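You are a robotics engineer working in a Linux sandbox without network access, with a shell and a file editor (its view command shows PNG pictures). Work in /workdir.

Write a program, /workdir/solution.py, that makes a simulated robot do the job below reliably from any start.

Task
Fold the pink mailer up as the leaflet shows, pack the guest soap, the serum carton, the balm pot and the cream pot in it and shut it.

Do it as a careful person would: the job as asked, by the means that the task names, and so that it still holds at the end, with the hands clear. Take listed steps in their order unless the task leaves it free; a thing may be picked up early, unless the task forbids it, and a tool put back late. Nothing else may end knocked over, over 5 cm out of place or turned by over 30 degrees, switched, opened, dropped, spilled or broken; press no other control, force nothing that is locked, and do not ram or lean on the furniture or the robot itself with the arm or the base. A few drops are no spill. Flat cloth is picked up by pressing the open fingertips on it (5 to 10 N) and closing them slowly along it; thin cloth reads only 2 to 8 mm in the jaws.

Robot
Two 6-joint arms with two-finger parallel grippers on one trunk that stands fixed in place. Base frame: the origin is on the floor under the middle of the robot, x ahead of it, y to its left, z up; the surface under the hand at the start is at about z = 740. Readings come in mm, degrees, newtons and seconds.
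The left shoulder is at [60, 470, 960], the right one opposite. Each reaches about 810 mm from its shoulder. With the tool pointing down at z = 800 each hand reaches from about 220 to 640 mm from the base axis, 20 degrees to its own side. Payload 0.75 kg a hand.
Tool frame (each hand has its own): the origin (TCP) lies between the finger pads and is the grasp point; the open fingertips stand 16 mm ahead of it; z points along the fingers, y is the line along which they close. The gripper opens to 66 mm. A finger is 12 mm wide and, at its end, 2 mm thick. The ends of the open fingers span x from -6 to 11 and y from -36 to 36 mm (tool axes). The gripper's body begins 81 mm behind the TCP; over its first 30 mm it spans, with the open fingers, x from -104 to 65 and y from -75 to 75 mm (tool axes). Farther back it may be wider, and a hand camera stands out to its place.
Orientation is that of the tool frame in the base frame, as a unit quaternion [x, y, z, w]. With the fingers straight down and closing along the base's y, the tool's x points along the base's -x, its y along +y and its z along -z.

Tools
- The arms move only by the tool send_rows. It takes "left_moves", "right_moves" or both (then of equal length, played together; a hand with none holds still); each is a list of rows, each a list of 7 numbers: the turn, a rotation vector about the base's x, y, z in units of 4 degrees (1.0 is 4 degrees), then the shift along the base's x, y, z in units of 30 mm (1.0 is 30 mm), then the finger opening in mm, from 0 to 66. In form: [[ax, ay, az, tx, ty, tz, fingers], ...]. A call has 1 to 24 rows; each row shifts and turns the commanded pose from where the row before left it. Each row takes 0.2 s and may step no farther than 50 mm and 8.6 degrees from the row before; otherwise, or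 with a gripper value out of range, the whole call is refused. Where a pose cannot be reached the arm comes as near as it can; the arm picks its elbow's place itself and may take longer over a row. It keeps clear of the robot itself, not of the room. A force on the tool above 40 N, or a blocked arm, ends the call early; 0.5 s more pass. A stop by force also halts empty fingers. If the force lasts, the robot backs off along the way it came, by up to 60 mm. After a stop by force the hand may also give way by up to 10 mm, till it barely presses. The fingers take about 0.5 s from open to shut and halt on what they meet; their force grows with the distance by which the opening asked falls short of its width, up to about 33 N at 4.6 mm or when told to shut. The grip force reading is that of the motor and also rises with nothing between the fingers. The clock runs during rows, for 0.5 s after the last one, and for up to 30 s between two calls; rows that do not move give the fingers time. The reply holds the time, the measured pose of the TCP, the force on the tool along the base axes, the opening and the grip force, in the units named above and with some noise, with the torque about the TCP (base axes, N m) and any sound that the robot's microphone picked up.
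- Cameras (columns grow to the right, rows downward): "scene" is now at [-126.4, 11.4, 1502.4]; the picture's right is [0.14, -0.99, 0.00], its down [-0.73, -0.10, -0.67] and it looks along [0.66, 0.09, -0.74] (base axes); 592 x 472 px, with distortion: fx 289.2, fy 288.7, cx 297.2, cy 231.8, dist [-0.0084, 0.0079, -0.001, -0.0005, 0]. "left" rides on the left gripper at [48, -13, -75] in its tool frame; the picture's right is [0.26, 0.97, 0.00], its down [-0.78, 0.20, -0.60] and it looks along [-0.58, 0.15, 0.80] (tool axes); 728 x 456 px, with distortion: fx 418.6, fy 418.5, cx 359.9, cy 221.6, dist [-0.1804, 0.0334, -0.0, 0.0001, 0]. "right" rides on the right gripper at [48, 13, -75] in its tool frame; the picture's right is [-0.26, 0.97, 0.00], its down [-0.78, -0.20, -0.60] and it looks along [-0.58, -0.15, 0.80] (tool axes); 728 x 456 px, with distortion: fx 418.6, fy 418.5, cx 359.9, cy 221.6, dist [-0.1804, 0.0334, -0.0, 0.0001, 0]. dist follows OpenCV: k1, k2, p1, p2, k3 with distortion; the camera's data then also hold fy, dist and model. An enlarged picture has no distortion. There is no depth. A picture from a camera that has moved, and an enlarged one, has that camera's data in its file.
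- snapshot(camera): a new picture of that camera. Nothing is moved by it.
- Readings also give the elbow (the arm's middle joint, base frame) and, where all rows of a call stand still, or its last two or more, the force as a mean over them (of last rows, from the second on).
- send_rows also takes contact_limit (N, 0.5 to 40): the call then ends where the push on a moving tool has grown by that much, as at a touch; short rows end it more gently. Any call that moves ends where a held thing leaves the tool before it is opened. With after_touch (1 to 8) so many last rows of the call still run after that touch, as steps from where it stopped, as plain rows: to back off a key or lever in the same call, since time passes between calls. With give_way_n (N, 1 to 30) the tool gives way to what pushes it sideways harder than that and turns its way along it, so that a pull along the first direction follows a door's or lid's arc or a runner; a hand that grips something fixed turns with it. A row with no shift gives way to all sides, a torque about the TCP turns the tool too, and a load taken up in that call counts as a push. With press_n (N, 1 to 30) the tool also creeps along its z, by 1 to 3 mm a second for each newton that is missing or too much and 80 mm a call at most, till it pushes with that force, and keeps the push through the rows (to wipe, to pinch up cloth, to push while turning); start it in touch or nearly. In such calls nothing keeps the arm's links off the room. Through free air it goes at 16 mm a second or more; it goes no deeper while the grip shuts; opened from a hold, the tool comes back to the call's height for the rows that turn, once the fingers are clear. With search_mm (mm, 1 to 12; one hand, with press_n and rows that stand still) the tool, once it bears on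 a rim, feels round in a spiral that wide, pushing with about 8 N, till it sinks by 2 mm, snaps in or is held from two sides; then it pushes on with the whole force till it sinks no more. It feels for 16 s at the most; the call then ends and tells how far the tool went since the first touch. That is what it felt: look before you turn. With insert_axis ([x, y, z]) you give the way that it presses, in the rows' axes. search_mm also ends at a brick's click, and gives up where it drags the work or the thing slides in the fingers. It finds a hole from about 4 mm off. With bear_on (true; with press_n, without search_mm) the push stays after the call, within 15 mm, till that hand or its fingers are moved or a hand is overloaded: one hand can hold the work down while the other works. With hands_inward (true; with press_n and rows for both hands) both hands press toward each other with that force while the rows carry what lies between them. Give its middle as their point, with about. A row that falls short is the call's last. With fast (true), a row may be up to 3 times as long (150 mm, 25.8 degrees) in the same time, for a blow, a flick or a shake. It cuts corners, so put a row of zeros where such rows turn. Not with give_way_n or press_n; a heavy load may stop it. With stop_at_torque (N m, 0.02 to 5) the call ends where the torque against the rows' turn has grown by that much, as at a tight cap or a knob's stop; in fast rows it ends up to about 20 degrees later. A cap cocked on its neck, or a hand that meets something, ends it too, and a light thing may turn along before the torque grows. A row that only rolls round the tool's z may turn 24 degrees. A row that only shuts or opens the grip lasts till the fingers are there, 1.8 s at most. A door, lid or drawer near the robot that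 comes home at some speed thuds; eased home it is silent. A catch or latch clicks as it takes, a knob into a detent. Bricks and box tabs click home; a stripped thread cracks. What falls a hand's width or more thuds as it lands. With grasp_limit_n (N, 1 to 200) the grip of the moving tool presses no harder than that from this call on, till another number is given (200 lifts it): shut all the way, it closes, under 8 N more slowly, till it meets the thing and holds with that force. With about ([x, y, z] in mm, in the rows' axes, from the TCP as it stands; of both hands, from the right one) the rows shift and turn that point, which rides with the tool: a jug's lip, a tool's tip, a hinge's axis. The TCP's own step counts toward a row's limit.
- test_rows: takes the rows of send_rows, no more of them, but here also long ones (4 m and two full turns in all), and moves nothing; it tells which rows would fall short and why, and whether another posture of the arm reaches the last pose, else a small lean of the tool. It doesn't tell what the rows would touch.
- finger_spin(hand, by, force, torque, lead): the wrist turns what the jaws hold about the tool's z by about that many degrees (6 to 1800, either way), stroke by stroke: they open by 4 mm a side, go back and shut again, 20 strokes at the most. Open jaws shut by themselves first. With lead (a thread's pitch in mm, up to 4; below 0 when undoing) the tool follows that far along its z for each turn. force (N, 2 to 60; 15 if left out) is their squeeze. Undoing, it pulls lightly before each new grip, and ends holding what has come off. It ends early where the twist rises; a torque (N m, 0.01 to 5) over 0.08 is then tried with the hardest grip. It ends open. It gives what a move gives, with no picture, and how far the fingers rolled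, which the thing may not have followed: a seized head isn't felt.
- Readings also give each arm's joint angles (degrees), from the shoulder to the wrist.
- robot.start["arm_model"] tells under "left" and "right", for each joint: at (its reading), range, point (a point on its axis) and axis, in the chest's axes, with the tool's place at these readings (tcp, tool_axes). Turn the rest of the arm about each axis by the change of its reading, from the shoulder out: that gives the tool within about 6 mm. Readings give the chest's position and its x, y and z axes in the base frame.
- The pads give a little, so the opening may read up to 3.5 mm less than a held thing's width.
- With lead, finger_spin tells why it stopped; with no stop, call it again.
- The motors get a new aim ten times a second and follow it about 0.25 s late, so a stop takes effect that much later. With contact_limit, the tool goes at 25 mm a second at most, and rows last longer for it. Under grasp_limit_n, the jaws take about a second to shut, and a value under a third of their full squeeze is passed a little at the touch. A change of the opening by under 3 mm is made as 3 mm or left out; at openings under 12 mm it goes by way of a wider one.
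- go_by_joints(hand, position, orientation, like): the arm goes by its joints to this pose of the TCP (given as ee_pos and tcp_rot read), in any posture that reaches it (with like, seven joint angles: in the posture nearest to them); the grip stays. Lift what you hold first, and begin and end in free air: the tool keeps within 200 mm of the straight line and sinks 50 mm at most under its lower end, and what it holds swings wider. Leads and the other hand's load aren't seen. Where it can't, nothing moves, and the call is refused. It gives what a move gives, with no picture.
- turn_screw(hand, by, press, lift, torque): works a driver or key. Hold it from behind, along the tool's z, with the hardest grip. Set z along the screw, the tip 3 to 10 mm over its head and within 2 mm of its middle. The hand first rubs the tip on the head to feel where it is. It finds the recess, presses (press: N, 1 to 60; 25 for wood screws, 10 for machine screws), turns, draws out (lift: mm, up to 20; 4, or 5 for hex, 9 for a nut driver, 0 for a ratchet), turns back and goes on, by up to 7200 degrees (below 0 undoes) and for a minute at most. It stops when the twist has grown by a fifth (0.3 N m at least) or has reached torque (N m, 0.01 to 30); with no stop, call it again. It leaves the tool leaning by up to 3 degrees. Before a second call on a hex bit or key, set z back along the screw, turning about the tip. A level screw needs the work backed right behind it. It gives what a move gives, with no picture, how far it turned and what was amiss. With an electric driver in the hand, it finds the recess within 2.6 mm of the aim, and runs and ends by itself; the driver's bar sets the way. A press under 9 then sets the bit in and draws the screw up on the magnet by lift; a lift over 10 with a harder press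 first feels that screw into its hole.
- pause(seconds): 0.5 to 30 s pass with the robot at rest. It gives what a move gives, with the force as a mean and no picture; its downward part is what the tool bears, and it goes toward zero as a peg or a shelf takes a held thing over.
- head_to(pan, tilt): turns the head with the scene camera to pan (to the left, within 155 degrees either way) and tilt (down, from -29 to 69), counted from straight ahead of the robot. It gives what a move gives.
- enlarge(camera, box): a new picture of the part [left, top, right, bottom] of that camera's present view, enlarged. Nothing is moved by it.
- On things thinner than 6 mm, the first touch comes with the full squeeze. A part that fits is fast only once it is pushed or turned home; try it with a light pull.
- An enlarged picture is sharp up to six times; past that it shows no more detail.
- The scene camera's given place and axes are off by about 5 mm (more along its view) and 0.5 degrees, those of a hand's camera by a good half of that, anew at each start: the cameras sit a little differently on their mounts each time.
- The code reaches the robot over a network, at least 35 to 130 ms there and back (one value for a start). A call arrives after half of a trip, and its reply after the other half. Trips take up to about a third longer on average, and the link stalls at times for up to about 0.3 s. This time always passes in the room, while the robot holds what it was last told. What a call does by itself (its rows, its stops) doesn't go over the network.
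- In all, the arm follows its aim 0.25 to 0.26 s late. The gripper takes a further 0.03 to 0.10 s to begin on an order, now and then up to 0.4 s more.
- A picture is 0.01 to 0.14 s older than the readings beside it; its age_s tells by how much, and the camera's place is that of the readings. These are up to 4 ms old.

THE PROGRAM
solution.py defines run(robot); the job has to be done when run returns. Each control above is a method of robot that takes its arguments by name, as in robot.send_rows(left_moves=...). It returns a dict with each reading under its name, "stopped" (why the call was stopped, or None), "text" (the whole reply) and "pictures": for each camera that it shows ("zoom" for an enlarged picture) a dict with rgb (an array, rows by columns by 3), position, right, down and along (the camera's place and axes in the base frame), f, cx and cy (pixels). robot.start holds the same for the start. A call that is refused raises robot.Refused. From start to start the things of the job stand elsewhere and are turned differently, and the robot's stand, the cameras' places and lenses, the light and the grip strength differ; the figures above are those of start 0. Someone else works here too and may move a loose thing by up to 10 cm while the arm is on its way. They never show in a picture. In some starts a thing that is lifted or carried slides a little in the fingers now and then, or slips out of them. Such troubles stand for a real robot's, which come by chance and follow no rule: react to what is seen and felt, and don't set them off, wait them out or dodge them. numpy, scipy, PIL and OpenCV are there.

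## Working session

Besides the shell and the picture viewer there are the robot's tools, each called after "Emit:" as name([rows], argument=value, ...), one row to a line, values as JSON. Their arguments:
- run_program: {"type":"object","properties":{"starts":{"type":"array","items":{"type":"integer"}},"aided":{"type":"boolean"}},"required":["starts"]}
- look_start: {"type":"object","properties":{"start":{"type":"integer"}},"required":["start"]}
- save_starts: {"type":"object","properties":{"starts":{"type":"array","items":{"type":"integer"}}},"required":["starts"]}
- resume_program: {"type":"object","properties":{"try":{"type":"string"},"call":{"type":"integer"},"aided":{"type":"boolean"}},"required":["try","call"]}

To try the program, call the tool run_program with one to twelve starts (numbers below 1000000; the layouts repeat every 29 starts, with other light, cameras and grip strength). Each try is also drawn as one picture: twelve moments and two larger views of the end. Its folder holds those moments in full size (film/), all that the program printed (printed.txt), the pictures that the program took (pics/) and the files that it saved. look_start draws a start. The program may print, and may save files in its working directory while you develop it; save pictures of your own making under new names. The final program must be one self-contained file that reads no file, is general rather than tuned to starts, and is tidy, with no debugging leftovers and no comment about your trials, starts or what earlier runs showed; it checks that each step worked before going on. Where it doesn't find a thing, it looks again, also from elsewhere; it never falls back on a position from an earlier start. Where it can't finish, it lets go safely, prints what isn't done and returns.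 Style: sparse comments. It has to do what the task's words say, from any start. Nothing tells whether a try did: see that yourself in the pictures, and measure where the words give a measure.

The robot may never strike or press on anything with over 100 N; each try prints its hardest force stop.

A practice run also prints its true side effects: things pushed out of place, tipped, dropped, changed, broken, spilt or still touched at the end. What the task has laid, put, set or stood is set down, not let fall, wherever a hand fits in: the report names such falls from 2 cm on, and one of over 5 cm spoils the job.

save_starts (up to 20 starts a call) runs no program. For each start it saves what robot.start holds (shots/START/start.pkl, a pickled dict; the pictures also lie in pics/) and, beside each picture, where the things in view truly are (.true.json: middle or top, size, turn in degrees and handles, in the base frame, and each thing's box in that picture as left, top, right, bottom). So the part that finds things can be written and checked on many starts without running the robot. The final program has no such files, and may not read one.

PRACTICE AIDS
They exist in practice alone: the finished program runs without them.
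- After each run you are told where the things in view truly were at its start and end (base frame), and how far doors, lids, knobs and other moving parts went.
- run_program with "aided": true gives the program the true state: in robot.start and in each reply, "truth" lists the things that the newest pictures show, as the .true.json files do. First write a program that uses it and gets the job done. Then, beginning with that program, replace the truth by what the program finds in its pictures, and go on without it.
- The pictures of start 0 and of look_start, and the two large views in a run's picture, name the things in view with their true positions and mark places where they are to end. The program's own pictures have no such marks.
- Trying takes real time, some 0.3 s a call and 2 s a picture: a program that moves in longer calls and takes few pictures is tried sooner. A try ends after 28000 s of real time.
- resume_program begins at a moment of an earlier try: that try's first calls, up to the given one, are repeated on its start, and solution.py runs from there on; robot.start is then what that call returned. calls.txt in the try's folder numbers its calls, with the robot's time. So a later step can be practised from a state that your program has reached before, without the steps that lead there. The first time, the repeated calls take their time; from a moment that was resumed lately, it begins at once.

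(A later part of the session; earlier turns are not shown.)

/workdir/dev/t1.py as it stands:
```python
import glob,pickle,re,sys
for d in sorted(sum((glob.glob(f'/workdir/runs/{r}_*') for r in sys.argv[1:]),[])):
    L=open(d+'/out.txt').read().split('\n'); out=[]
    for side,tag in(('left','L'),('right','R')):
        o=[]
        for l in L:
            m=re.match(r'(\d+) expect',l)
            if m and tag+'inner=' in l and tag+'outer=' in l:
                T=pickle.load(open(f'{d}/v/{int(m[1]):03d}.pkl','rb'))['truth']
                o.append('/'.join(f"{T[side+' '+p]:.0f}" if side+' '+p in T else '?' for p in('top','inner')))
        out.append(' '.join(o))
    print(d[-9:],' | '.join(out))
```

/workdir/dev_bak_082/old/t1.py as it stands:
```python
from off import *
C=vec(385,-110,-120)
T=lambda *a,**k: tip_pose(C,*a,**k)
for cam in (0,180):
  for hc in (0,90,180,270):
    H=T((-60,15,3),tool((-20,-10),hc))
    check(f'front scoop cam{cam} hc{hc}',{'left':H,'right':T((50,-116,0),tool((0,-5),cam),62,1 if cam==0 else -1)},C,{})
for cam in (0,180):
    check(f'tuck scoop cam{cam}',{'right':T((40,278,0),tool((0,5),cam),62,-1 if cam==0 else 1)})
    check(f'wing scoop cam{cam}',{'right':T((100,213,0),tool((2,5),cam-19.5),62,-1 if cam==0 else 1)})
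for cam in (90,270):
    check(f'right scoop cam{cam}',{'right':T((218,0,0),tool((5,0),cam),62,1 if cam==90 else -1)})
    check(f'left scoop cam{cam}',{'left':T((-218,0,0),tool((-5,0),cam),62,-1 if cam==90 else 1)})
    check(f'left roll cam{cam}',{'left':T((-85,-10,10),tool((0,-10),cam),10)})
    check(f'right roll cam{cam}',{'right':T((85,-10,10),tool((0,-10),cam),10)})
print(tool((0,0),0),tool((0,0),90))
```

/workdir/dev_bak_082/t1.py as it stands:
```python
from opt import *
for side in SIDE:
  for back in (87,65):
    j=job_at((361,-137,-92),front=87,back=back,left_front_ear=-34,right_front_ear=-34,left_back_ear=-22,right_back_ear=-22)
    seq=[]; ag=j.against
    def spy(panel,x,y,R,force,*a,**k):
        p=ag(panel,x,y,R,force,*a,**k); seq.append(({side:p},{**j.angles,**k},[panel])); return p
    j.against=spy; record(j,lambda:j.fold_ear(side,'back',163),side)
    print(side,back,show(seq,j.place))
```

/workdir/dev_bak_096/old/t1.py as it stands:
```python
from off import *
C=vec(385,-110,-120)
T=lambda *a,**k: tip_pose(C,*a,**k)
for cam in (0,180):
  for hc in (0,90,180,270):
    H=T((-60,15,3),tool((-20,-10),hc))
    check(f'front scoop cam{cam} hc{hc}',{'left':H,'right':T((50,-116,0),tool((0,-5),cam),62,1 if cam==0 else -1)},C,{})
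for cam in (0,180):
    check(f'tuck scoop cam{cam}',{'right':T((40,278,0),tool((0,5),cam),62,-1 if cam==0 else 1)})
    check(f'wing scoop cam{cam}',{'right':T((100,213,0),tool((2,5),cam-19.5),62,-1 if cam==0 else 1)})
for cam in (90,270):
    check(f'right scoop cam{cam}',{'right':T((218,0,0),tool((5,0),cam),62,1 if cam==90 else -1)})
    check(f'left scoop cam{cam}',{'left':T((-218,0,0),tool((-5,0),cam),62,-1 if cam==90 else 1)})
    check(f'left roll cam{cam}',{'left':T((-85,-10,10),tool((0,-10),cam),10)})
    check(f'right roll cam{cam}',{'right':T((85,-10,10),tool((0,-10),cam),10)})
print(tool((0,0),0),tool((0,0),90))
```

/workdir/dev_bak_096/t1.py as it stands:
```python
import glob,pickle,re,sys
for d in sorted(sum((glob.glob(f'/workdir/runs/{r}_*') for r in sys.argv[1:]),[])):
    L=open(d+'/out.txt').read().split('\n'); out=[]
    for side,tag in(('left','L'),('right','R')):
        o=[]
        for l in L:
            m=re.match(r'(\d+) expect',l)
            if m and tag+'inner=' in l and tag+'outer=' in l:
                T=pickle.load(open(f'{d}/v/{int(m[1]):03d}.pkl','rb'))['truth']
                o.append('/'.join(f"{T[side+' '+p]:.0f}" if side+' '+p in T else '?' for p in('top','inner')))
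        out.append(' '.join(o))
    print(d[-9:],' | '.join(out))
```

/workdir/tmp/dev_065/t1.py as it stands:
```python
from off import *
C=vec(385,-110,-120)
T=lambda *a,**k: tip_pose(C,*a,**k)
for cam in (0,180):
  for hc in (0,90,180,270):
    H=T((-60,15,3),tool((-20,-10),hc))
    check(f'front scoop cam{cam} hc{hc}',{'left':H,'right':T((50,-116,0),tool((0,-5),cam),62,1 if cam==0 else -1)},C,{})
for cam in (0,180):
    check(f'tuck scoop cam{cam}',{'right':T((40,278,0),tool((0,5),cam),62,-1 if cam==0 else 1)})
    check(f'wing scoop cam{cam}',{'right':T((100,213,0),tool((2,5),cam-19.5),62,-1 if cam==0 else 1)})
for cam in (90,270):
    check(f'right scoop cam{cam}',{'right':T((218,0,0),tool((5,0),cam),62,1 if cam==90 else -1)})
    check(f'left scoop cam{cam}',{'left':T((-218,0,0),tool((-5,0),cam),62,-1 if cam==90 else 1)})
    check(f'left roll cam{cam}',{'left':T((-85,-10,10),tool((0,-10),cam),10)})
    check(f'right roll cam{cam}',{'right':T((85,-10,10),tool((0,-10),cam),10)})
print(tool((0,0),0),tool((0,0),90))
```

Emit:
run_program(starts=[2000,2001,2002,2003,2004,2005,2006,2007,2008,2009,2010,2011], aided=true)

```text
start 2000: the program ran to its end; ended at 974 s after 514 calls; force stops 0; side effects: none; picture: runs/096_start2000/film.png
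truly, at the start (base frame, mm): pink mailer middle [437.0, -247.0, 741.0], turned -103.0 degrees; guest soap middle [567.0, 224.0, 758.0], turned 166.0 degrees; pink mailer inside top [441.0, -248.0, 743.0], turned -103.0 degrees; serum carton middle [455.0, 157.0, 759.0], turned 157.0 degrees; balm pot middle [478.0, 250.0, 757.0], turned 172.0 degrees; cream pot middle [541.0, 132.0, 759.0], turned 150.0 degrees; pink mailer left front ear middle [382.0, -116.0, 741.0], turned to -0.0 degrees (shut 90.0, open 0.0); pink mailer front wall middle [354.0, -228.0, 741.0], turned to 0.0 degrees (shut 90.0, open 0.0); pink mailer left outer wall middle [465.0, -128.0, 741.0], turned to -0.0 degrees (shut 90.0, open 0.0); pink mailer left wall top middle [473.0, -96.0, 741.0], turned to 0.0 degrees (shut 90.0, open 0.0); pink mailer left inner wall middle [480.0, -66.0, 741.0], turned to 0.0 degrees (shut 90.0, open 0.0); pink mailer left back ear middle [546.0, -155.0, 741.0], turned to 0.0 degrees (shut 90.0, open 0.0); pink mailer back wall middle [521.0, -267.0, 741.0], turned to -0.0 degrees (shut 90.0, open 0.0); pink mailer right front ear middle [329.0, -340.0, 741.0], turned to -0.0 degrees (shut 90.0, open 0.0); pink mailer right outer wall middle [409.0, -366.0, 741.0], turned to -0.0 degrees (shut 90.0, open 0.0); sample board middle [510.0, 192.0, 744.0], turned 162.0 degrees
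truly, at the end (base frame, mm): pink mailer middle [347.0, -17.0, 741.0], turned -96.0 degrees; cream pot middle [323.0, -11.0, 754.0], turned 116.0 degrees; orange cloth middle [494.0, -723.0, 765.0], its own corners [[580.0, -698.0, 745.0], [562.0, -768.0, 745.0], [528.0, -765.0, 750.0], [433.0, -640.0, 745.0]], 26% lying open; pink mailer right wall top middle [338.0, -106.0, 800.0], turned to 87.1 degrees (shut 90.0, open 0.0); sample board middle [510.0, 192.0, 744.0], turned 162.0 degrees; pink mailer right outer wall middle [337.0, -110.0, 771.0], turned to 89.5 degrees (shut 90.0, open 0.0)
truly, parts that move: pink mailer left front ear turns from 90 (shut) to 0 (open) degrees: -0 at the start, -71.1 to 167.4 on the way, 89.5 at the end; pink mailer front wall turns from 90 (shut) to 0 (open) degrees: 0 at the start, 0 to 159 on the way, 89.3 at the end; pink mailer left outer wall turns from 90 (shut) to 0 (open) degrees: -0 at the start, -0.1 to 90.5 on the way, 89.5 at the end; pink mailer left wall top turns from 90 (shut) to 0 (open) degrees: 0 at the start, 0 to 99.5 on the way, 88 at the end; pink mailer left inner wall turns from 90 (shut) to 0 (open) degrees: 0 at the start, 0 to 108.8 on the way, 91.3 at the end; pink mailer left back ear turns from 90 (shut) to 0 (open) degrees: 0 at the start, -59.6 to 172 on the way, 89.5 at the end; pink mailer back wall turns from 90 (shut) to 0 (open) degrees: -0 at the start, -0 to 158.3 on the way, 90.9 at the end; pink mailer right front ear turns from 90 (shut) to 0 (open) degrees: -0 at the start, -71.1 to 157.4 on the way, 89.5 at the end

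start 2001: the program ran to its end; ended at 982 s after 520 calls; force stops 0; side effects: none; picture: runs/096_start2001/film.png
truly, at the start (base frame, mm): pink mailer middle [331.0, -65.0, 741.0], turned -112.0 degrees; guest soap middle [237.0, 336.0, 758.0], turned -89.0 degrees; pink mailer inside top [334.0, -66.0, 743.0], turned -112.0 degrees; serum carton middle [330.0, 244.0, 759.0], turned -98.0 degrees; balm pot middle [234.0, 243.0, 757.0], turned -83.0 degrees; cream pot middle [333.0, 334.0, 759.0], turned -105.0 degrees; pink mailer front wall middle [251.0, -33.0, 741.0], turned to 0.0 degrees (shut 90.0, open 0.0); pink mailer left front ear middle [295.0, 73.0, 741.0], turned to -0.0 degrees (shut 90.0, open 0.0); pink mailer left outer wall middle [376.0, 49.0, 741.0], turned to -0.0 degrees (shut 90.0, open 0.0); pink mailer left wall top middle [388.0, 79.0, 741.0], turned to 0.0 degrees (shut 90.0, open 0.0); pink mailer left inner wall middle [400.0, 109.0, 741.0], turned to 0.0 degrees (shut 90.0, open 0.0); pink mailer back wall middle [410.0, -97.0, 741.0], turned to -0.0 degrees (shut 90.0, open 0.0); pink mailer right front ear middle [210.0, -140.0, 741.0], turned to -0.0 degrees (shut 90.0, open 0.0); pink mailer left back ear middle [451.0, 11.0, 741.0], turned to 0.0 degrees (shut 90.0, open 0.0); pink mailer right outer wall middle [285.0, -179.0, 741.0], turned to -0.0 degrees (shut 90.0, open 0.0); pink mailer right wall top middle [273.0, -209.0, 741.0], turned to 0.0 degrees (shut 90.0, open 0.0)
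truly, at the end (base frame, mm): pink mailer middle [345.0, -10.0, 741.0], turned -98.0 degrees; cream pot middle [322.0, 0.0, 754.0], turned -77.0 degrees; orange cloth middle [294.0, -523.0, 765.0], its own corners [[380.0, -498.0, 745.0], [362.0, -568.0, 745.0], [328.0, -565.0, 750.0], [233.0, -440.0, 745.0]], 26% lying open; cloth tray middle [310.0, -525.0, 752.0], turned -90.0 degrees; sample board middle [279.0, 289.0, 744.0], turned -93.0 degrees; mailer leaflet middle [586.0, 305.0, 873.0], turned -83.0 degrees; pink mailer right wall top middle [332.0, -99.0, 800.0], turned to 82.6 degrees (shut 90.0, open 0.0)
truly, parts that move: pink mailer front wall turns from 90 (shut) to 0 (open) degrees: 0 at the start, 0 to 159.4 on the way, 89.3 at the end; pink mailer left front ear turns from 90 (shut) to 0 (open) degrees: -0 at the start, -72.2 to 172 on the way, 89.5 at the end; pink mailer left outer wall turns from 90 (shut) to 0 (open) degrees: -0 at the start, -0.1 to 90.5 on the way, 89.5 at the end; pink mailer left wall top turns from 90 (shut) to 0 (open) degrees: 0 at the start, 0 to 99.2 on the way, 88.4 at the end; pink mailer left inner wall turns from 90 (shut) to 0 (open) degrees: 0 at the start, 0 to 110.4 on the way, 90.9 at the end; pink mailer back wall turns from 90 (shut) to 0 (open) degrees: -0 at the start, -0 to 158.2 on the way, 91 at the end; pink mailer right front ear turns from 90 (shut) to 0 (open) degrees: -0 at the start, -72.2 to 156.1 on the way, 89.5 at the end; pink mailer left back ear turns from 90 (shut) to 0 (open) degrees: 0 at the start, -59.4 to 172 on the way, 89.5 at the end

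start 2002: the program ran to its end; ended at 964 s after 520 calls; force stops 0; side effects: none; picture: runs/096_start2002/film.png
truly, at the start (base frame, mm): pink mailer middle [284.0, -92.0, 741.0], turned -72.0 degrees; guest soap middle [330.0, 366.0, 758.0], turned -91.0 degrees; pink mailer inside top [288.0, -91.0, 743.0], turned -72.0 degrees; serum carton middle [420.0, 271.0, 759.0], turned -100.0 degrees; balm pot middle [324.0, 274.0, 757.0], turned -85.0 degrees; cream pot middle [425.0, 361.0, 759.0], turned -107.0 degrees; pink mailer back wall middle [365.0, -65.0, 741.0], turned to -0.0 degrees (shut 90.0, open 0.0); pink mailer left back ear middle [328.0, 43.0, 741.0], turned to 0.0 degrees (shut 90.0, open 0.0); pink mailer lid middle [445.0, -39.0, 741.0], turned to -0.0 degrees (shut 90.0, open 0.0); pink mailer left lid wing middle [414.0, 59.0, 741.0], turned to 0.0 degrees (shut 90.0, open 0.0); sample board middle [374.0, 317.0, 744.0], turned -95.0 degrees; pink mailer left outer wall middle [246.0, 25.0, 741.0], turned to -0.0 degrees (shut 90.0, open 0.0); pink mailer left wall top middle [236.0, 55.0, 741.0], turned to 0.0 degrees (shut 90.0, open 0.0); pink mailer right back ear middle [400.0, -175.0, 741.0], turned to 0.0 degrees (shut 90.0, open 0.0); pink mailer left inner wall middle [226.0, 85.0, 741.0], turned to 0.0 degrees (shut 90.0, open 0.0); pink mailer right lid wing middle [478.0, -137.0, 741.0], turned to 0.0 degrees (shut 90.0, open 0.0)
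truly, at the end (base frame, mm): pink mailer middle [353.0, -15.0, 741.0], turned -99.0 degrees; cream pot middle [331.0, -6.0, 754.0], turned -150.0 degrees; orange cloth middle [344.0, -523.0, 765.0], its own corners [[430.0, -498.0, 745.0], [412.0, -568.0, 745.0], [378.0, -565.0, 750.0], [283.0, -440.0, 745.0]], 26% lying open; cloth tray middle [360.0, -525.0, 752.0], turned -90.0 degrees; sample board middle [374.0, 317.0, 744.0], turned -95.0 degrees; mailer leaflet middle [617.0, 306.0, 873.0], turned -93.0 degrees; pink mailer right wall top middle [340.0, -104.0, 800.0], turned to 86.0 degrees (shut 90.0, open 0.0); pink mailer right outer wall middle [339.0, -108.0, 771.0], turned to 89.5 degrees (shut 90.0, open 0.0)
truly, parts that move: pink mailer back wall turns from 90 (shut) to 0 (open) degrees: -0 at the start, -0 to 155.7 on the way, 91.1 at the end; pink mailer left back ear turns from 90 (shut) to 0 (open) degrees: 0 at the start, -50.8 to 172 on the way, 89.5 at the end; pink mailer lid turns from 90 (shut) to 0 (open) degrees: -0 at the start, -3.9 to 91.5 on the way, 91.5 at the end; pink mailer left lid wing turns from 90 (shut) to 0 (open) degrees: 0 at the start, 0 to 172 on the way, 94.5 at the end; pink mailer left outer wall turns from 90 (shut) to 0 (open) degrees: -0 at the start, -0.1 to 90.5 on the way, 89.5 at the end; pink mailer left wall top turns from 90 (shut) to 0 (open) degrees: 0 at the start, -1 to 98.9 on the way, 88.3 at the end; pink mailer right back ear turns from 90 (shut) to 0 (open) degrees: 0 at the start, -26.1 to 160.1 on the way, 89.5 at the end; pink mailer left inner wall turns from 90 (shut) to 0 (open) degrees: 0 at the start, 0 to 111.4 on the way, 91 at the end

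start 2003: the program ran to its end; ended at 988 s after 531 calls; force stops 0; side effects: none; picture: runs/096_start2003/film.png
truly, at the start (base frame, mm): pink mailer middle [330.0, -135.0, 741.0], turned -88.0 degrees; guest soap middle [408.0, 217.0, 758.0], turned 80.0 degrees; pink mailer inside top [334.0, -135.0, 743.0], turned -88.0 degrees; serum carton middle [334.0, 325.0, 759.0], turned 71.0 degrees; balm pot middle [429.0, 307.0, 757.0], turned 86.0 degrees; cream pot middle [314.0, 237.0, 759.0], turned 64.0 degrees; pink mailer left outer wall middle [326.0, -13.0, 741.0], turned to -0.0 degrees (shut 90.0, open 0.0); pink mailer left back ear middle [410.0, -18.0, 741.0], turned to 0.0 degrees (shut 90.0, open 0.0); pink mailer left wall top middle [325.0, 20.0, 741.0], turned to 0.0 degrees (shut 90.0, open 0.0); pink mailer back wall middle [415.0, -132.0, 741.0], turned to -0.0 degrees (shut 90.0, open 0.0); pink mailer left front ear middle [242.0, -23.0, 741.0], turned to -0.0 degrees (shut 90.0, open 0.0); pink mailer left inner wall middle [323.0, 51.0, 741.0], turned to 0.0 degrees (shut 90.0, open 0.0); pink mailer front wall middle [245.0, -138.0, 741.0], turned to 0.0 degrees (shut 90.0, open 0.0); pink mailer left lid wing middle [497.0, -26.0, 741.0], turned to 0.0 degrees (shut 90.0, open 0.0); sample board middle [372.0, 272.0, 744.0], turned 76.0 degrees; pink mailer lid middle [499.0, -129.0, 741.0], turned to -0.0 degrees (shut 90.0, open 0.0)
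truly, at the end (base frame, mm): pink mailer middle [342.0, -13.0, 741.0], turned -99.0 degrees; cream pot middle [322.0, -3.0, 754.0], turned -151.0 degrees; orange cloth middle [394.0, -573.0, 765.0], its own corners [[480.0, -548.0, 745.0], [462.0, -618.0, 745.0], [428.0, -615.0, 750.0], [333.0, -490.0, 745.0]], 26% lying open; cloth tray middle [410.0, -575.0, 752.0], turned -90.0 degrees; sample board middle [372.0, 272.0, 744.0], turned 76.0 degrees; pink mailer right wall top middle [328.0, -102.0, 800.0], turned to 85.2 degrees (shut 90.0, open 0.0)
truly, parts that move: pink mailer left outer wall turns from 90 (shut) to 0 (open) degrees: -0 at the start, -0.1 to 90.5 on the way, 89.5 at the end; pink mailer left back ear turns from 90 (shut) to 0 (open) degrees: 0 at the start, -57.2 to 172 on the way, 89.5 at the end; pink mailer left wall top turns from 90 (shut) to 0 (open) degrees: 0 at the start, 0 to 99 on the way, 88 at the end; pink mailer back wall turns from 90 (shut) to 0 (open) degrees: -0 at the start, -0 to 157.6 on the way, 90.9 at the end; pink mailer left front ear turns from 90 (shut) to 0 (open) degrees: -0 at the start, -71.7 to 172 on the way, 89.5 at the end; pink mailer left inner wall turns from 90 (shut) to 0 (open) degrees: 0 at the start, 0 to 111.2 on the way, 91.3 at the end; pink mailer front wall turns from 90 (shut) to 0 (open) degrees: 0 at the start, 0 to 159.2 on the way, 89.3 at the end; pink mailer left lid wing turns from 90 (shut) to 0 (open) degrees: 0 at the start, 0 to 172 on the way, 94.4 at the end

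start 2004: the program ran to its end; ended at 985 s after 505 calls; force stops 0; side effects: none; picture: runs/096_start2004/film.png
truly, at the start (base frame, mm): pink mailer middle [360.0, -47.0, 741.0], turned -75.0 degrees; guest soap middle [314.0, 436.0, 758.0], turned -95.0 degrees; pink mailer inside top [364.0, -46.0, 743.0], turned -75.0 degrees; serum carton middle [396.0, 335.0, 759.0], turned -104.0 degrees; balm pot middle [301.0, 344.0, 757.0], turned -89.0 degrees; cream pot middle [409.0, 424.0, 759.0], turned -111.0 degrees; pink mailer left front ear middle [249.0, 42.0, 741.0], turned to -0.0 degrees (shut 90.0, open 0.0); pink mailer front wall middle [278.0, -69.0, 741.0], turned to 0.0 degrees (shut 90.0, open 0.0); pink mailer left outer wall middle [328.0, 71.0, 741.0], turned to -0.0 degrees (shut 90.0, open 0.0); pink mailer left wall top middle [319.0, 102.0, 741.0], turned to 0.0 degrees (shut 90.0, open 0.0); pink mailer left inner wall middle [311.0, 133.0, 741.0], turned to 0.0 degrees (shut 90.0, open 0.0); pink mailer left back ear middle [411.0, 86.0, 741.0], turned to 0.0 degrees (shut 90.0, open 0.0); sample board middle [354.0, 384.0, 744.0], turned -99.0 degrees; pink mailer back wall middle [443.0, -24.0, 741.0], turned to -0.0 degrees (shut 90.0, open 0.0); pink mailer right front ear middle [309.0, -180.0, 741.0], turned to -0.0 degrees (shut 90.0, open 0.0); pink mailer right outer wall middle [393.0, -165.0, 741.0], turned to -0.0 degrees (shut 90.0, open 0.0)
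truly, at the end (base frame, mm): pink mailer middle [357.0, -9.0, 741.0], turned -98.0 degrees; cream pot middle [335.0, -2.0, 754.0], turned -156.0 degrees; orange cloth middle [394.0, -524.0, 765.0], its own corners [[480.0, -498.0, 745.0], [462.0, -568.0, 745.0], [428.0, -565.0, 750.0], [333.0, -440.0, 745.0]], 26% lying open; sample board middle [354.0, 384.0, 744.0], turned -99.0 degrees; cloth tray middle [410.0, -525.0, 752.0], turned -90.0 degrees; pink mailer right wall top middle [344.0, -98.0, 800.0], turned to 80.7 degrees (shut 90.0, open 0.0); pink mailer right outer wall middle [343.0, -102.0, 771.0], turned to 89.6 degrees (shut 90.0, open 0.0)
truly, parts that move: pink mailer left front ear turns from 90 (shut) to 0 (open) degrees: -0 at the start, -70.4 to 172 on the way, 89.5 at the end; pink mailer front wall turns from 90 (shut) to 0 (open) degrees: 0 at the start, 0 to 158.8 on the way, 89.3 at the end; pink mailer left outer wall turns from 90 (shut) to 0 (open) degrees: -0 at the start, -0.1 to 90.4 on the way, 89.5 at the end; pink mailer left wall top turns from 90 (shut) to 0 (open) degrees: 0 at the start, 0 to 98.9 on the way, 86.8 at the end; pink mailer left inner wall turns from 90 (shut) to 0 (open) degrees: 0 at the start, 0 to 109.9 on the way, 92.5 at the end; pink mailer left back ear turns from 90 (shut) to 0 (open) degrees: 0 at the start, -60.2 to 172 on the way, 89.5 at the end; pink mailer back wall turns from 90 (shut) to 0 (open) degrees: -0 at the start, -0 to 158.4 on the way, 90.9 at the end; pink mailer right front ear turns from 90 (shut) to 0 (open) degrees: -0 at the start, -70.4 to 159 on the way, 89.5 at the end

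start 2005: the program ran to its end; ended at 947 s after 516 calls; force stops 0; side effects: none; picture: runs/096_start2005/film.png
truly, at the start (base frame, mm): pink mailer middle [333.0, -46.0, 741.0], turned -89.0 degrees; guest soap middle [359.0, 366.0, 758.0], turned 179.0 degrees; pink mailer inside top [337.0, -46.0, 743.0], turned -89.0 degrees; serum carton middle [263.0, 277.0, 759.0], turned 170.0 degrees; balm pot middle [266.0, 373.0, 757.0], turned -175.0 degrees; cream pot middle [353.0, 270.0, 759.0], turned 163.0 degrees; pink mailer left front ear middle [248.0, 68.0, 741.0], turned to -0.0 degrees (shut 90.0, open 0.0); pink mailer left outer wall middle [332.0, 77.0, 741.0], turned to -0.0 degrees (shut 90.0, open 0.0); pink mailer left wall top middle [331.0, 109.0, 741.0], turned to 0.0 degrees (shut 90.0, open 0.0); pink mailer front wall middle [248.0, -47.0, 741.0], turned to 0.0 degrees (shut 90.0, open 0.0); pink mailer left inner wall middle [331.0, 141.0, 741.0], turned to 0.0 degrees (shut 90.0, open 0.0); sample board middle [310.0, 322.0, 744.0], turned 175.0 degrees; pink mailer left back ear middle [416.0, 70.0, 741.0], turned to 0.0 degrees (shut 90.0, open 0.0); pink mailer back wall middle [419.0, -45.0, 741.0], turned to -0.0 degrees (shut 90.0, open 0.0); pink mailer right front ear middle [251.0, -161.0, 741.0], turned to -0.0 degrees (shut 90.0, open 0.0); pink mailer right outer wall middle [335.0, -168.0, 741.0], turned to -0.0 degrees (shut 90.0, open 0.0)
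truly, at the end (base frame, mm): pink mailer middle [349.0, -9.0, 741.0], turned -97.0 degrees; guest soap middle [340.0, -56.0, 753.0], turned 170.0 degrees; cream pot middle [329.0, 0.0, 754.0], turned 126.0 degrees; orange cloth middle [293.0, -474.0, 765.0], its own corners [[379.0, -449.0, 745.0], [361.0, -519.0, 745.0], [327.0, -516.0, 750.0], [233.0, -391.0, 745.0]], 26% lying open; cloth tray middle [309.0, -476.0, 752.0], turned -90.0 degrees; sample board middle [310.0, 322.0, 744.0], turned 175.0 degrees; mailer leaflet middle [565.0, 364.0, 873.0], turned -95.0 degrees; pink mailer right wall top middle [338.0, -98.0, 800.0], turned to 85.9 degrees (shut 90.0, open 0.0)
truly, parts that move: pink mailer left front ear turns from 90 (shut) to 0 (open) degrees: -0 at the start, -71.8 to 172 on the way, 89.5 at the end; pink mailer left outer wall turns from 90 (shut) to 0 (open) degrees: -0 at the start, -0.1 to 90.5 on the way, 89.5 at the end; pink mailer left wall top turns from 90 (shut) to 0 (open) degrees: 0 at the start, 0 to 99.1 on the way, 88.1 at the end; pink mailer front wall turns from 90 (shut) to 0 (open) degrees: 0 at the start, 0 to 159.3 on the way, 89.3 at the end; pink mailer left inner wall turns from 90 (shut) to 0 (open) degrees: 0 at the start, 0 to 110.2 on the way, 91.2 at the end; pink mailer left back ear turns from 90 (shut) to 0 (open) degrees: 0 at the start, -58.9 to 172 on the way, 89.5 at the end; pink mailer back wall turns from 90 (shut) to 0 (open) degrees: -0 at the start, -0 to 158 on the way, 91 at the end; pink mailer right front ear turns from 90 (shut) to 0 (open) degrees: -0 at the start, -71.8 to 159 on the way, 89.5 at the end

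start 2006: the program ran to its end; ended at 908 s after 494 calls; force stops 0; side effects: none; picture: runs/096_start2006/film.png
truly, at the start (base frame, mm): pink mailer middle [420.0, -138.0, 741.0], turned -128.0 degrees; guest soap middle [429.0, 227.0, 758.0], turned 4.0 degrees; pink mailer inside top [423.0, -140.0, 743.0], turned -128.0 degrees; serum carton middle [516.0, 325.0, 759.0], turned -5.0 degrees; balm pot middle [522.0, 229.0, 757.0], turned 10.0 degrees; cream pot middle [426.0, 323.0, 759.0], turned -12.0 degrees; sample board middle [474.0, 275.0, 744.0], turned 0.0 degrees; mailer leaflet middle [685.0, 262.0, 873.0], turned -88.0 degrees; pink mailer front wall middle [353.0, -86.0, 741.0], turned to 0.0 degrees (shut 90.0, open 0.0); pink mailer right front ear middle [283.0, -178.0, 741.0], turned to -0.0 degrees (shut 90.0, open 0.0); pink mailer left front ear middle [424.0, 4.0, 741.0], turned to -0.0 degrees (shut 90.0, open 0.0); pink mailer right outer wall middle [345.0, -235.0, 741.0], turned to -0.0 degrees (shut 90.0, open 0.0); pink mailer right wall top middle [326.0, -261.0, 741.0], turned to 0.0 degrees (shut 90.0, open 0.0); pink mailer left outer wall middle [495.0, -41.0, 741.0], turned to -0.0 degrees (shut 90.0, open 0.0); pink mailer right inner wall middle [306.0, -286.0, 741.0], turned to 0.0 degrees (shut 90.0, open 0.0); pink mailer left wall top middle [515.0, -15.0, 741.0], turned to 0.0 degrees (shut 90.0, open 0.0)
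truly, at the end (base frame, mm): pink mailer middle [348.0, -12.0, 741.0], turned -99.0 degrees; cream pot middle [328.0, -3.0, 754.0], turned -56.0 degrees; orange cloth middle [444.0, -574.0, 765.0], its own corners [[530.0, -548.0, 745.0], [512.0, -618.0, 745.0], [478.0, -615.0, 750.0], [383.0, -490.0, 745.0]], 26% lying open; cloth tray middle [460.0, -575.0, 752.0], turned -90.0 degrees; sample board middle [474.0, 275.0, 744.0], turned 0.0 degrees; pink mailer right wall top middle [333.0, -101.0, 800.0], turned to 82.7 degrees (shut 90.0, open 0.0)
truly, parts that move: pink mailer front wall turns from 90 (shut) to 0 (open) degrees: 0 at the start, 0 to 159.1 on the way, 89.3 at the end; pink mailer right front ear turns from 90 (shut) to 0 (open) degrees: -0 at the start, -71.5 to 153.9 on the way, 89.5 at the end; pink mailer left front ear turns from 90 (shut) to 0 (open) degrees: -0 at the start, -71.5 to 172 on the way, 89.5 at the end; pink mailer right outer wall turns from 90 (shut) to 0 (open) degrees: -0 at the start, -0.1 to 90.4 on the way, 89.6 at the end; pink mailer right wall top turns from 90 (shut) to 0 (open) degrees: 0 at the start, 0 to 99.2 on the way, 82.7 at the end; pink mailer left outer wall turns from 90 (shut) to 0 (open) degrees: -0 at the start, -0.1 to 90.4 on the way, 89.5 at the end; pink mailer right inner wall turns from 90 (shut) to 0 (open) degrees: 0 at the start, 0 to 107.2 on the way, 96.6 at the end; pink mailer left wall top turns from 90 (shut) to 0 (open) degrees: 0 at the start, 0 to 98.9 on the way, 88.9 at the end

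start 2007: the program ran to its end; ended at 962 s after 511 calls; force stops 0; side effects: none; picture: runs/096_start2007/film.png
truly, at the start (base frame, mm): pink mailer middle [320.0, -144.0, 741.0], turned -104.0 degrees; guest soap middle [327.0, 274.0, 758.0], turned -34.0 degrees; pink mailer inside top [324.0, -145.0, 743.0], turned -104.0 degrees; serum carton middle [455.0, 299.0, 759.0], turned -43.0 degrees; balm pot middle [402.0, 219.0, 757.0], turned -28.0 degrees; cream pot middle [383.0, 352.0, 759.0], turned -50.0 degrees; sample board middle [392.0, 285.0, 744.0], turned -38.0 degrees; pink mailer left front ear middle [266.0, -12.0, 741.0], turned to -0.0 degrees (shut 90.0, open 0.0); pink mailer left outer wall middle [349.0, -25.0, 741.0], turned to -0.0 degrees (shut 90.0, open 0.0); pink mailer left wall top middle [357.0, 7.0, 741.0], turned to 0.0 degrees (shut 90.0, open 0.0); pink mailer front wall middle [237.0, -123.0, 741.0], turned to 0.0 degrees (shut 90.0, open 0.0); pink mailer left inner wall middle [364.0, 38.0, 741.0], turned to 0.0 degrees (shut 90.0, open 0.0); pink mailer left back ear middle [429.0, -52.0, 741.0], turned to 0.0 degrees (shut 90.0, open 0.0); mailer leaflet middle [650.0, 275.0, 873.0], turned -90.0 degrees; pink mailer back wall middle [403.0, -164.0, 741.0], turned to -0.0 degrees (shut 90.0, open 0.0); pink mailer right front ear middle [211.0, -235.0, 741.0], turned to -0.0 degrees (shut 90.0, open 0.0)
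truly, at the end (base frame, mm): pink mailer middle [350.0, -9.0, 741.0], turned -98.0 degrees; cream pot middle [331.0, 1.0, 754.0], turned -94.0 degrees; orange cloth middle [344.0, -573.0, 765.0], its own corners [[430.0, -548.0, 745.0], [412.0, -618.0, 745.0], [378.0, -615.0, 750.0], [283.0, -490.0, 745.0]], 26% lying open; cloth tray middle [360.0, -575.0, 752.0], turned -90.0 degrees; sample board middle [392.0, 285.0, 744.0], turned -38.0 degrees; mailer leaflet middle [650.0, 275.0, 873.0], turned -90.0 degrees; pink mailer right wall top middle [338.0, -98.0, 800.0], turned to 83.4 degrees (shut 90.0, open 0.0)
truly, parts that move: pink mailer left front ear turns from 90 (shut) to 0 (open) degrees: -0 at the start, -70.6 to 172 on the way, 89.5 at the end; pink mailer left outer wall turns from 90 (shut) to 0 (open) degrees: -0 at the start, -0.1 to 90.4 on the way, 89.5 at the end; pink mailer left wall top turns from 90 (shut) to 0 (open) degrees: 0 at the start, 0 to 98.9 on the way, 88.1 at the end; pink mailer front wall turns from 90 (shut) to 0 (open) degrees: 0 at the start, 0 to 158.9 on the way, 89.3 at the end; pink mailer left inner wall turns from 90 (shut) to 0 (open) degrees: 0 at the start, 0 to 110.5 on the way, 91.1 at the end; pink mailer left back ear turns from 90 (shut) to 0 (open) degrees: 0 at the start, -52.3 to 172 on the way, 89.5 at the end; pink mailer back wall turns from 90 (shut) to 0 (open) degrees: -0 at the start, -0 to 156.1 on the way, 90.9 at the end; pink mailer right front ear turns from 90 (shut) to 0 (open) degrees: -0 at the start, -70.6 to 155.2 on the way, 89.5 at the end

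start 2008: the program ran to its end; ended at 970 s after 508 calls; force stops 0; side effects: none; picture: runs/096_start2008/film.png
truly, at the start (base frame, mm): pink mailer middle [313.0, -15.0, 741.0], turned -106.0 degrees; guest soap middle [340.0, 302.0, 758.0], turned 77.0 degrees; pink mailer inside top [317.0, -16.0, 743.0], turned -106.0 degrees; serum carton middle [271.0, 413.0, 759.0], turned 68.0 degrees; balm pot middle [365.0, 391.0, 757.0], turned 83.0 degrees; cream pot middle [247.0, 326.0, 759.0], turned 61.0 degrees; pink mailer left front ear middle [264.0, 119.0, 741.0], turned to -0.0 degrees (shut 90.0, open 0.0); pink mailer front wall middle [231.0, 9.0, 741.0], turned to 0.0 degrees (shut 90.0, open 0.0); pink mailer left outer wall middle [347.0, 103.0, 741.0], turned to -0.0 degrees (shut 90.0, open 0.0); pink mailer left wall top middle [356.0, 134.0, 741.0], turned to 0.0 degrees (shut 90.0, open 0.0); pink mailer left inner wall middle [365.0, 165.0, 741.0], turned to 0.0 degrees (shut 90.0, open 0.0); pink mailer left back ear middle [426.0, 72.0, 741.0], turned to 0.0 degrees (shut 90.0, open 0.0); pink mailer back wall middle [395.0, -39.0, 741.0], turned to -0.0 degrees (shut 90.0, open 0.0); pink mailer right front ear middle [200.0, -102.0, 741.0], turned to -0.0 degrees (shut 90.0, open 0.0); pink mailer right outer wall middle [279.0, -132.0, 741.0], turned to -0.0 degrees (shut 90.0, open 0.0); pink mailer right wall top middle [270.0, -163.0, 741.0], turned to 0.0 degrees (shut 90.0, open 0.0)
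truly, at the end (base frame, mm): pink mailer middle [346.0, -14.0, 741.0], turned -99.0 degrees; cream pot middle [322.0, -4.0, 754.0], turned -89.0 degrees; orange cloth middle [293.0, -474.0, 765.0], its own corners [[379.0, -449.0, 745.0], [361.0, -519.0, 745.0], [327.0, -516.0, 750.0], [233.0, -391.0, 745.0]], 26% lying open; cloth tray middle [309.0, -476.0, 752.0], turned -90.0 degrees; sample board middle [306.0, 358.0, 744.0], turned 74.0 degrees; mailer leaflet middle [591.0, 363.0, 873.0], turned -91.0 degrees; pink mailer right wall top middle [331.0, -103.0, 800.0], turned to 86.0 degrees (shut 90.0, open 0.0); pink mailer right outer wall middle [331.0, -106.0, 771.0], turned to 89.5 degrees (shut 90.0, open 0.0)
truly, parts that move: pink mailer left front ear turns from 90 (shut) to 0 (open) degrees: -0 at the start, -71.2 to 172 on the way, 89.5 at the end; pink mailer front wall turns from 90 (shut) to 0 (open) degrees: 0 at the start, 0 to 159.1 on the way, 89.4 at the end; pink mailer left outer wall turns from 90 (shut) to 0 (open) degrees: -0 at the start, -0.1 to 90.5 on the way, 89.5 at the end; pink mailer left wall top turns from 90 (shut) to 0 (open) degrees: 0 at the start, 0 to 98.9 on the way, 87.8 at the end; pink mailer left inner wall turns from 90 (shut) to 0 (open) degrees: 0 at the start, 0 to 110.7 on the way, 91.5 at the end; pink mailer left back ear turns from 90 (shut) to 0 (open) degrees: 0 at the start, -55.5 to 172 on the way, 89.5 at the end; pink mailer back wall turns from 90 (shut) to 0 (open) degrees: -0 at the start, -0 to 157.1 on the way, 91 at the end; pink mailer right front ear turns from 90 (shut) to 0 (open) degrees: -0 at the start, -71.2 to 158.8 on the way, 89.5 at the end

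start 2009: the program ran to its end; ended at 1003 s after 515 calls; force stops 0; side effects: none; picture: runs/096_start2009/film.png
truly, at the start (base frame, mm): pink mailer middle [256.0, -89.0, 741.0], turned -73.0 degrees; guest soap middle [362.0, 342.0, 758.0], turned 150.0 degrees; pink mailer inside top [260.0, -88.0, 743.0], turned -73.0 degrees; serum carton middle [235.0, 309.0, 759.0], turned 141.0 degrees; balm pot middle [283.0, 392.0, 757.0], turned 156.0 degrees; cream pot middle [311.0, 261.0, 759.0], turned 134.0 degrees; sample board middle [298.0, 327.0, 744.0], turned 146.0 degrees; pink mailer left back ear middle [303.0, 46.0, 741.0], turned to 0.0 degrees (shut 90.0, open 0.0); pink mailer back wall middle [338.0, -64.0, 741.0], turned to -0.0 degrees (shut 90.0, open 0.0); pink mailer left outer wall middle [220.0, 28.0, 741.0], turned to -0.0 degrees (shut 90.0, open 0.0); pink mailer left wall top middle [211.0, 59.0, 741.0], turned to 0.0 degrees (shut 90.0, open 0.0); pink mailer left lid wing middle [389.0, 60.0, 741.0], turned to 0.0 degrees (shut 90.0, open 0.0); pink mailer left inner wall middle [201.0, 89.0, 741.0], turned to 0.0 degrees (shut 90.0, open 0.0); pink mailer lid middle [418.0, -39.0, 741.0], turned to -0.0 degrees (shut 90.0, open 0.0); pink mailer right back ear middle [371.0, -174.0, 741.0], turned to 0.0 degrees (shut 90.0, open 0.0); pink mailer tuck flap middle [495.0, -15.0, 741.0], turned to -0.0 degrees (shut 90.0, open 0.0)
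truly, at the end (base frame, mm): pink mailer middle [352.0, -4.0, 741.0], turned -97.0 degrees; cream pot middle [330.0, 5.0, 754.0], turned -53.0 degrees; orange cloth middle [294.0, -523.0, 765.0], its own corners [[380.0, -498.0, 745.0], [362.0, -568.0, 745.0], [328.0, -565.0, 750.0], [233.0, -440.0, 745.0]], 26% lying open; cloth tray middle [310.0, -525.0, 752.0], turned -90.0 degrees; sample board middle [298.0, 327.0, 744.0], turned 146.0 degrees; mailer leaflet middle [593.0, 304.0, 873.0], turned -90.0 degrees; pink mailer right wall top middle [341.0, -94.0, 800.0], turned to 84.9 degrees (shut 90.0, open 0.0)
truly, parts that move: pink mailer left back ear turns from 90 (shut) to 0 (open) degrees: 0 at the start, -57.6 to 172 on the way, 89.5 at the end; pink mailer back wall turns from 90 (shut) to 0 (open) degrees: -0 at the start, -0 to 157.7 on the way, 90.9 at the end; pink mailer left outer wall turns from 90 (shut) to 0 (open) degrees: -0 at the start, -0 to 90.5 on the way, 89.5 at the end; pink mailer left wall top turns from 90 (shut) to 0 (open) degrees: 0 at the start, -0.6 to 99.1 on the way, 87 at the end; pink mailer left lid wing turns from 90 (shut) to 0 (open) degrees: 0 at the start, 0 to 172 on the way, 94.8 at the end; pink mailer left inner wall turns from 90 (shut) to 0 (open) degrees: 0 at the start, 0 to 110.8 on the way, 92.3 at the end; pink mailer lid turns from 90 (shut) to 0 (open) degrees: -0 at the start, -5.9 to 91.5 on the way, 91.5 at the end; pink mailer right back ear turns from 90 (shut) to 0 (open) degrees: 0 at the start, -30.4 to 158.6 on the way, 89.5 at the end

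start 2010: the program ran to its end; ended at 952 s after 498 calls; force stops 0; side effects: none; picture: runs/096_start2010/film.png
truly, at the start (base frame, mm): pink mailer middle [356.0, -55.0, 741.0], turned -103.0 degrees; guest soap middle [429.0, 332.0, 758.0], turned 93.0 degrees; pink mailer inside top [360.0, -55.0, 743.0], turned -103.0 degrees; serum carton middle [332.0, 420.0, 759.0], turned 84.0 degrees; balm pot middle [428.0, 425.0, 757.0], turned 99.0 degrees; cream pot middle [333.0, 330.0, 759.0], turned 77.0 degrees; pink mailer front wall middle [273.0, -36.0, 741.0], turned to 0.0 degrees (shut 90.0, open 0.0); pink mailer left front ear middle [299.0, 76.0, 741.0], turned to -0.0 degrees (shut 90.0, open 0.0); pink mailer left outer wall middle [383.0, 65.0, 741.0], turned to -0.0 degrees (shut 90.0, open 0.0); pink mailer left wall top middle [390.0, 97.0, 741.0], turned to 0.0 degrees (shut 90.0, open 0.0); pink mailer left inner wall middle [397.0, 128.0, 741.0], turned to 0.0 degrees (shut 90.0, open 0.0); sample board middle [381.0, 377.0, 744.0], turned 89.0 degrees; pink mailer right front ear middle [249.0, -148.0, 741.0], turned to -0.0 degrees (shut 90.0, open 0.0); pink mailer left back ear middle [463.0, 39.0, 741.0], turned to 0.0 degrees (shut 90.0, open 0.0); pink mailer back wall middle [440.0, -73.0, 741.0], turned to -0.0 degrees (shut 90.0, open 0.0); pink mailer right outer wall middle [329.0, -174.0, 741.0], turned to -0.0 degrees (shut 90.0, open 0.0)
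truly, at the end (base frame, mm): pink mailer middle [354.0, -15.0, 741.0], turned -98.0 degrees; cream pot middle [332.0, -5.0, 754.0], turned -147.0 degrees; orange cloth middle [394.0, -523.0, 765.0], its own corners [[480.0, -498.0, 745.0], [462.0, -568.0, 745.0], [428.0, -565.0, 750.0], [333.0, -440.0, 745.0]], 26% lying open; sample board middle [381.0, 377.0, 744.0], turned 89.0 degrees; cloth tray middle [410.0, -525.0, 752.0], turned -90.0 degrees; mailer leaflet middle [668.0, 307.0, 873.0], turned -86.0 degrees; pink mailer right wall top middle [340.0, -105.0, 800.0], turned to 88.4 degrees (shut 90.0, open 0.0); pink mailer right outer wall middle [340.0, -108.0, 771.0], turned to 89.5 degrees (shut 90.0, open 0.0)
truly, parts that move: pink mailer front wall turns from 90 (shut) to 0 (open) degrees: 0 at the start, 0 to 159.2 on the way, 89.3 at the end; pink mailer left front ear turns from 90 (shut) to 0 (open) degrees: -0 at the start, -71.7 to 172 on the way, 89.5 at the end; pink mailer left outer wall turns from 90 (shut) to 0 (open) degrees: -0 at the start, -0.1 to 90.5 on the way, 89.5 at the end; pink mailer left wall top turns from 90 (shut) to 0 (open) degrees: 0 at the start, 0 to 99.2 on the way, 88.1 at the end; pink mailer left inner wall turns from 90 (shut) to 0 (open) degrees: 0 at the start, 0 to 110.8 on the way, 91.2 at the end; pink mailer right front ear turns from 90 (shut) to 0 (open) degrees: -0 at the start, -71.7 to 155.2 on the way, 89.5 at the end; pink mailer left back ear turns from 90 (shut) to 0 (open) degrees: 0 at the start, -50.1 to 172 on the way, 89.5 at the end; pink mailer back wall turns from 90 (shut) to 0 (open) degrees: -0 at the start, -0 to 155.5 on the way, 91 at the end

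start 2011: the program ran to its end; ended at 956 s after 515 calls; force stops 0; side effects: none; picture: runs/096_start2011/film.png
truly, at the start (base frame, mm): pink mailer middle [440.0, -250.0, 741.0], turned -117.0 degrees; guest soap middle [552.0, 170.0, 758.0], turned 97.0 degrees; pink mailer inside top [443.0, -251.0, 743.0], turned -117.0 degrees; serum carton middle [450.0, 252.0, 759.0], turned 88.0 degrees; balm pot middle [545.0, 263.0, 757.0], turned 103.0 degrees; cream pot middle [456.0, 162.0, 759.0], turned 81.0 degrees; sample board middle [502.0, 212.0, 744.0], turned 93.0 degrees; pink mailer left front ear middle [416.0, -109.0, 741.0], turned to -0.0 degrees (shut 90.0, open 0.0); pink mailer front wall middle [364.0, -212.0, 741.0], turned to 0.0 degrees (shut 90.0, open 0.0); pink mailer left outer wall middle [495.0, -140.0, 741.0], turned to -0.0 degrees (shut 90.0, open 0.0); pink mailer left wall top middle [509.0, -111.0, 741.0], turned to 0.0 degrees (shut 90.0, open 0.0); pink mailer left inner wall middle [523.0, -83.0, 741.0], turned to 0.0 degrees (shut 90.0, open 0.0); pink mailer right front ear middle [313.0, -315.0, 741.0], turned to -0.0 degrees (shut 90.0, open 0.0); pink mailer left back ear middle [566.0, -185.0, 741.0], turned to 0.0 degrees (shut 90.0, open 0.0); pink mailer right outer wall middle [385.0, -359.0, 741.0], turned to -0.0 degrees (shut 90.0, open 0.0); pink mailer back wall middle [516.0, -288.0, 741.0], turned to -0.0 degrees (shut 90.0, open 0.0)
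truly, at the end (base frame, mm): pink mailer middle [352.0, -15.0, 741.0], turned -99.0 degrees; pink mailer inside top [356.0, -15.0, 743.0], turned -99.0 degrees; serum carton middle [354.0, 38.0, 754.0], turned -5.0 degrees; balm pot middle [378.0, -12.0, 752.0], turned 78.0 degrees; cream pot middle [330.0, -6.0, 754.0], turned 96.0 degrees; orange cloth middle [444.0, -674.0, 765.0], its own corners [[530.0, -648.0, 745.0], [512.0, -718.0, 745.0], [478.0, -715.0, 750.0], [383.0, -590.0, 745.0]], 26% lying open; cloth tray middle [460.0, -675.0, 752.0], turned -90.0 degrees; pink mailer right wall top middle [338.0, -104.0, 800.0], turned to 84.9 degrees (shut 90.0, open 0.0); sample board middle [502.0, 212.0, 744.0], turned 93.0 degrees; pink mailer right outer wall middle [338.0, -107.0, 771.0], turned to 89.5 degrees (shut 90.0, open 0.0)
truly, parts that move: pink mailer left front ear turns from 90 (shut) to 0 (open) degrees: -0 at the start, -70.7 to 172 on the way, 89.5 at the end; pink mailer front wall turns from 90 (shut) to 0 (open) degrees: 0 at the start, 0 to 158.9 on the way, 89.3 at the end; pink mailer left outer wall turns from 90 (shut) to 0 (open) degrees: -0 at the start, -0.1 to 90.5 on the way, 89.5 at the end; pink mailer left wall top turns from 90 (shut) to 0 (open) degrees: 0 at the start, 0 to 98.5 on the way, 87.7 at the end; pink mailer left inner wall turns from 90 (shut) to 0 (open) degrees: 0 at the start, 0 to 110.8 on the way, 91.6 at the end; pink mailer right front ear turns from 90 (shut) to 0 (open) degrees: -0 at the start, -70.7 to 153.8 on the way, 89.5 at the end; pink mailer left back ear turns from 90 (shut) to 0 (open) degrees: 0 at the start, -50.2 to 172 on the way, 89.5 at the end; pink mailer right outer wall turns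 from 90 (shut) to 0 (open) degrees: -0 at the start, -0 to 90.5 on the way, 89.5 at the end
```

```bash
cd /workdir/dev; cat > sm.sh <<'E'
cd /workdir/runs; for d in $1_*; do echo "${d#*start} S$(grep -cE 'STOPPED' $d/out.txt) a$(grep -c again $d/out.txt) $(grep -E '^ +(guest|serum|balm|cream)' $d/out.txt | tail -1 | sed -E 's/, /,/g; s/  */ /g; s/y-?[0-9]+t/t/g; s/(guest|serum|balm |cream)//g' | cut -c1-100) $(grep -cE '== shut' $d/out.txt) cl$(grep -c 'close_lid down' $d/out.txt) fl$(grep -c hooked $d/out.txt) $(grep 'proud' $d/out.txt | awk '{printf "p%.1f ",$2}') $(grep 'shut?' $d/out.txt | tail -1 | awk '{print $NF}') $(grep pressed $d/out.txt | sed -E 's/.*m(\[[^]]*\])F(\[[^]]*\])g0.*/\1\2/; s/  */ /g' | tr '\n' ' ') $(cat $d/printed.txt)"; done
E
bash sm.sh 096; python3 t1.py 096
```

```text
2000 S0 a0  [47,-3,13]t0 [-54,-2,14]t0 [-10,25,12]t0 [-5,-23,14]t0 | 1 cl1 fl4 p-4.1  None [-1 1 0][ 5 6 19] [-1 0 1][-5 5 20]  
2001 S1 a0  [46,-11,13]t0 [-55,-3,14]t0 [-10,24,12]t0 [-8,-25,14]t0 | 1 cl1 fl4 p-4.4  None [ 0 0 -1][ 3 5 20] [1 0 0][-1 3 23]  
2002 S0 a1  [53,-10,13]t0 [-55,-7,14]t0 [-8,24,12]t0 [-7,-24,14]t0 | 1 cl1 fl4 p-5.5  None [ 0 -1 -2][ 4 6 20] [ 0 -1 0][-3 3 20]  
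2003 S0 a0  [49,-5,13]t0 [-55,-4,14]t0 [-11,23,12]t0 [-6,-22,14]t0 | 1 cl1 fl5 p-3.9  None [-1 0 0][ 5 4 21] [0 1 1][-4 4 19]  
2004 S0 a0  [47,-8,13]t0 [-56,-7,14]t0 [-12,24,12]t0 [-5,-23,14]t0 | 1 cl1 fl5 p-4.8  None [ 0 0 -1][ 5 5 18] [ 2 -1 0][-4 3 18]  
2005 S0 a0  [47,-4,13]t0 [-54,-8,14]t0 [-10,23,12]t0 [-7,-23,14]t0 | 1 cl1 fl5 p-4.1  None [0 0 0][ 4 5 20] [0 0 1][-3 3 19]  
2006 S0 a0  [49,-8,13]t0 [-55,-7,14]t0 [-9,24,12]t0 [-7,-21,14]t0 | 1 cl1 fl4 p-4.5  None [ 0 0 -1][ 3 4 21] [1 1 1][-4 4 20]  
2007 S0 a0  [47,-11,13]t0 [-54,-10,14]t0 [-10,21,12]t0 [-7,-23,14]t0 | 1 cl1 fl4 p-4.7  None [-1 -1 -1][ 2 3 22] [1 0 0][-5 4 19]  
2008 S0 a0  [47,-11,13]t0 [-54,-6,14]t0 [-10,22,12]t0 [-7,-27,14]t0 | 1 cl1 fl5 p-4.0  None [0 0 0][ 5 6 20] [0 1 1][-6 5 19]  
2009 S0 a0  [48,-7,13]t0 [-54,-10,14]t0 [-9,21,12]t0 [-6,-26,14]t0 | 1 cl1 fl4 p-4.2  None [ 0 0 -1][ 5 4 19] [ 0 -1 -1][-4 5 18]  
2010 S0 a0  [48,-7,13]t0 [-53,-4,14]t0 [-9,24,12]t0 [-8,-23,14]t0 | 1 cl1 fl4 p-3.7  None [ 0 -1 0][ 0 3 25] [-1 -1 0][-3 3 20]  
2011 S0 a0  [47,-4,13]t0 [-52,-6,14]t0 [-7,24,12]t0 [-6,-23,14]t0 | 1 cl1 fl4 p-3.9  None [ 0 -1 0][ 3 4 19] [ 1 -1 0][-5 3 19]  
start2000 2/6 ?/9 88/? | ?/7 ?/9 87/?
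start2001 2/9 ?/11 88/? | ?/12 ?/14 82/?
start2002 1/11 ?/13 88/? | ?/10 ?/12 86/?
start2003 3/5 8/7 88/? | ?/5 ?/6 ?/?
start2004 7/5 ?/7 87/? | ?/6 ?/8 81/?
start2005 1/11 ?/12 88/? | ?/10 ?/12 86/?
start2006 2/5 ?/7 89/? | ?/5 ?/7 83/?
start2007 2/8 ?/10 88/? | ?/9 ?/12 83/?
start2008 2/5 8/7 88/? | ?/5 ?/7 86/?
start2009 0/9 ?/11 87/? | ?/9 ?/10 85/?
start2010 2/4 9/7 88/? | ?/4 ?/6 88/?
start2011 5/5 10/7 88/? | ?/8 ?/10 85/?
```

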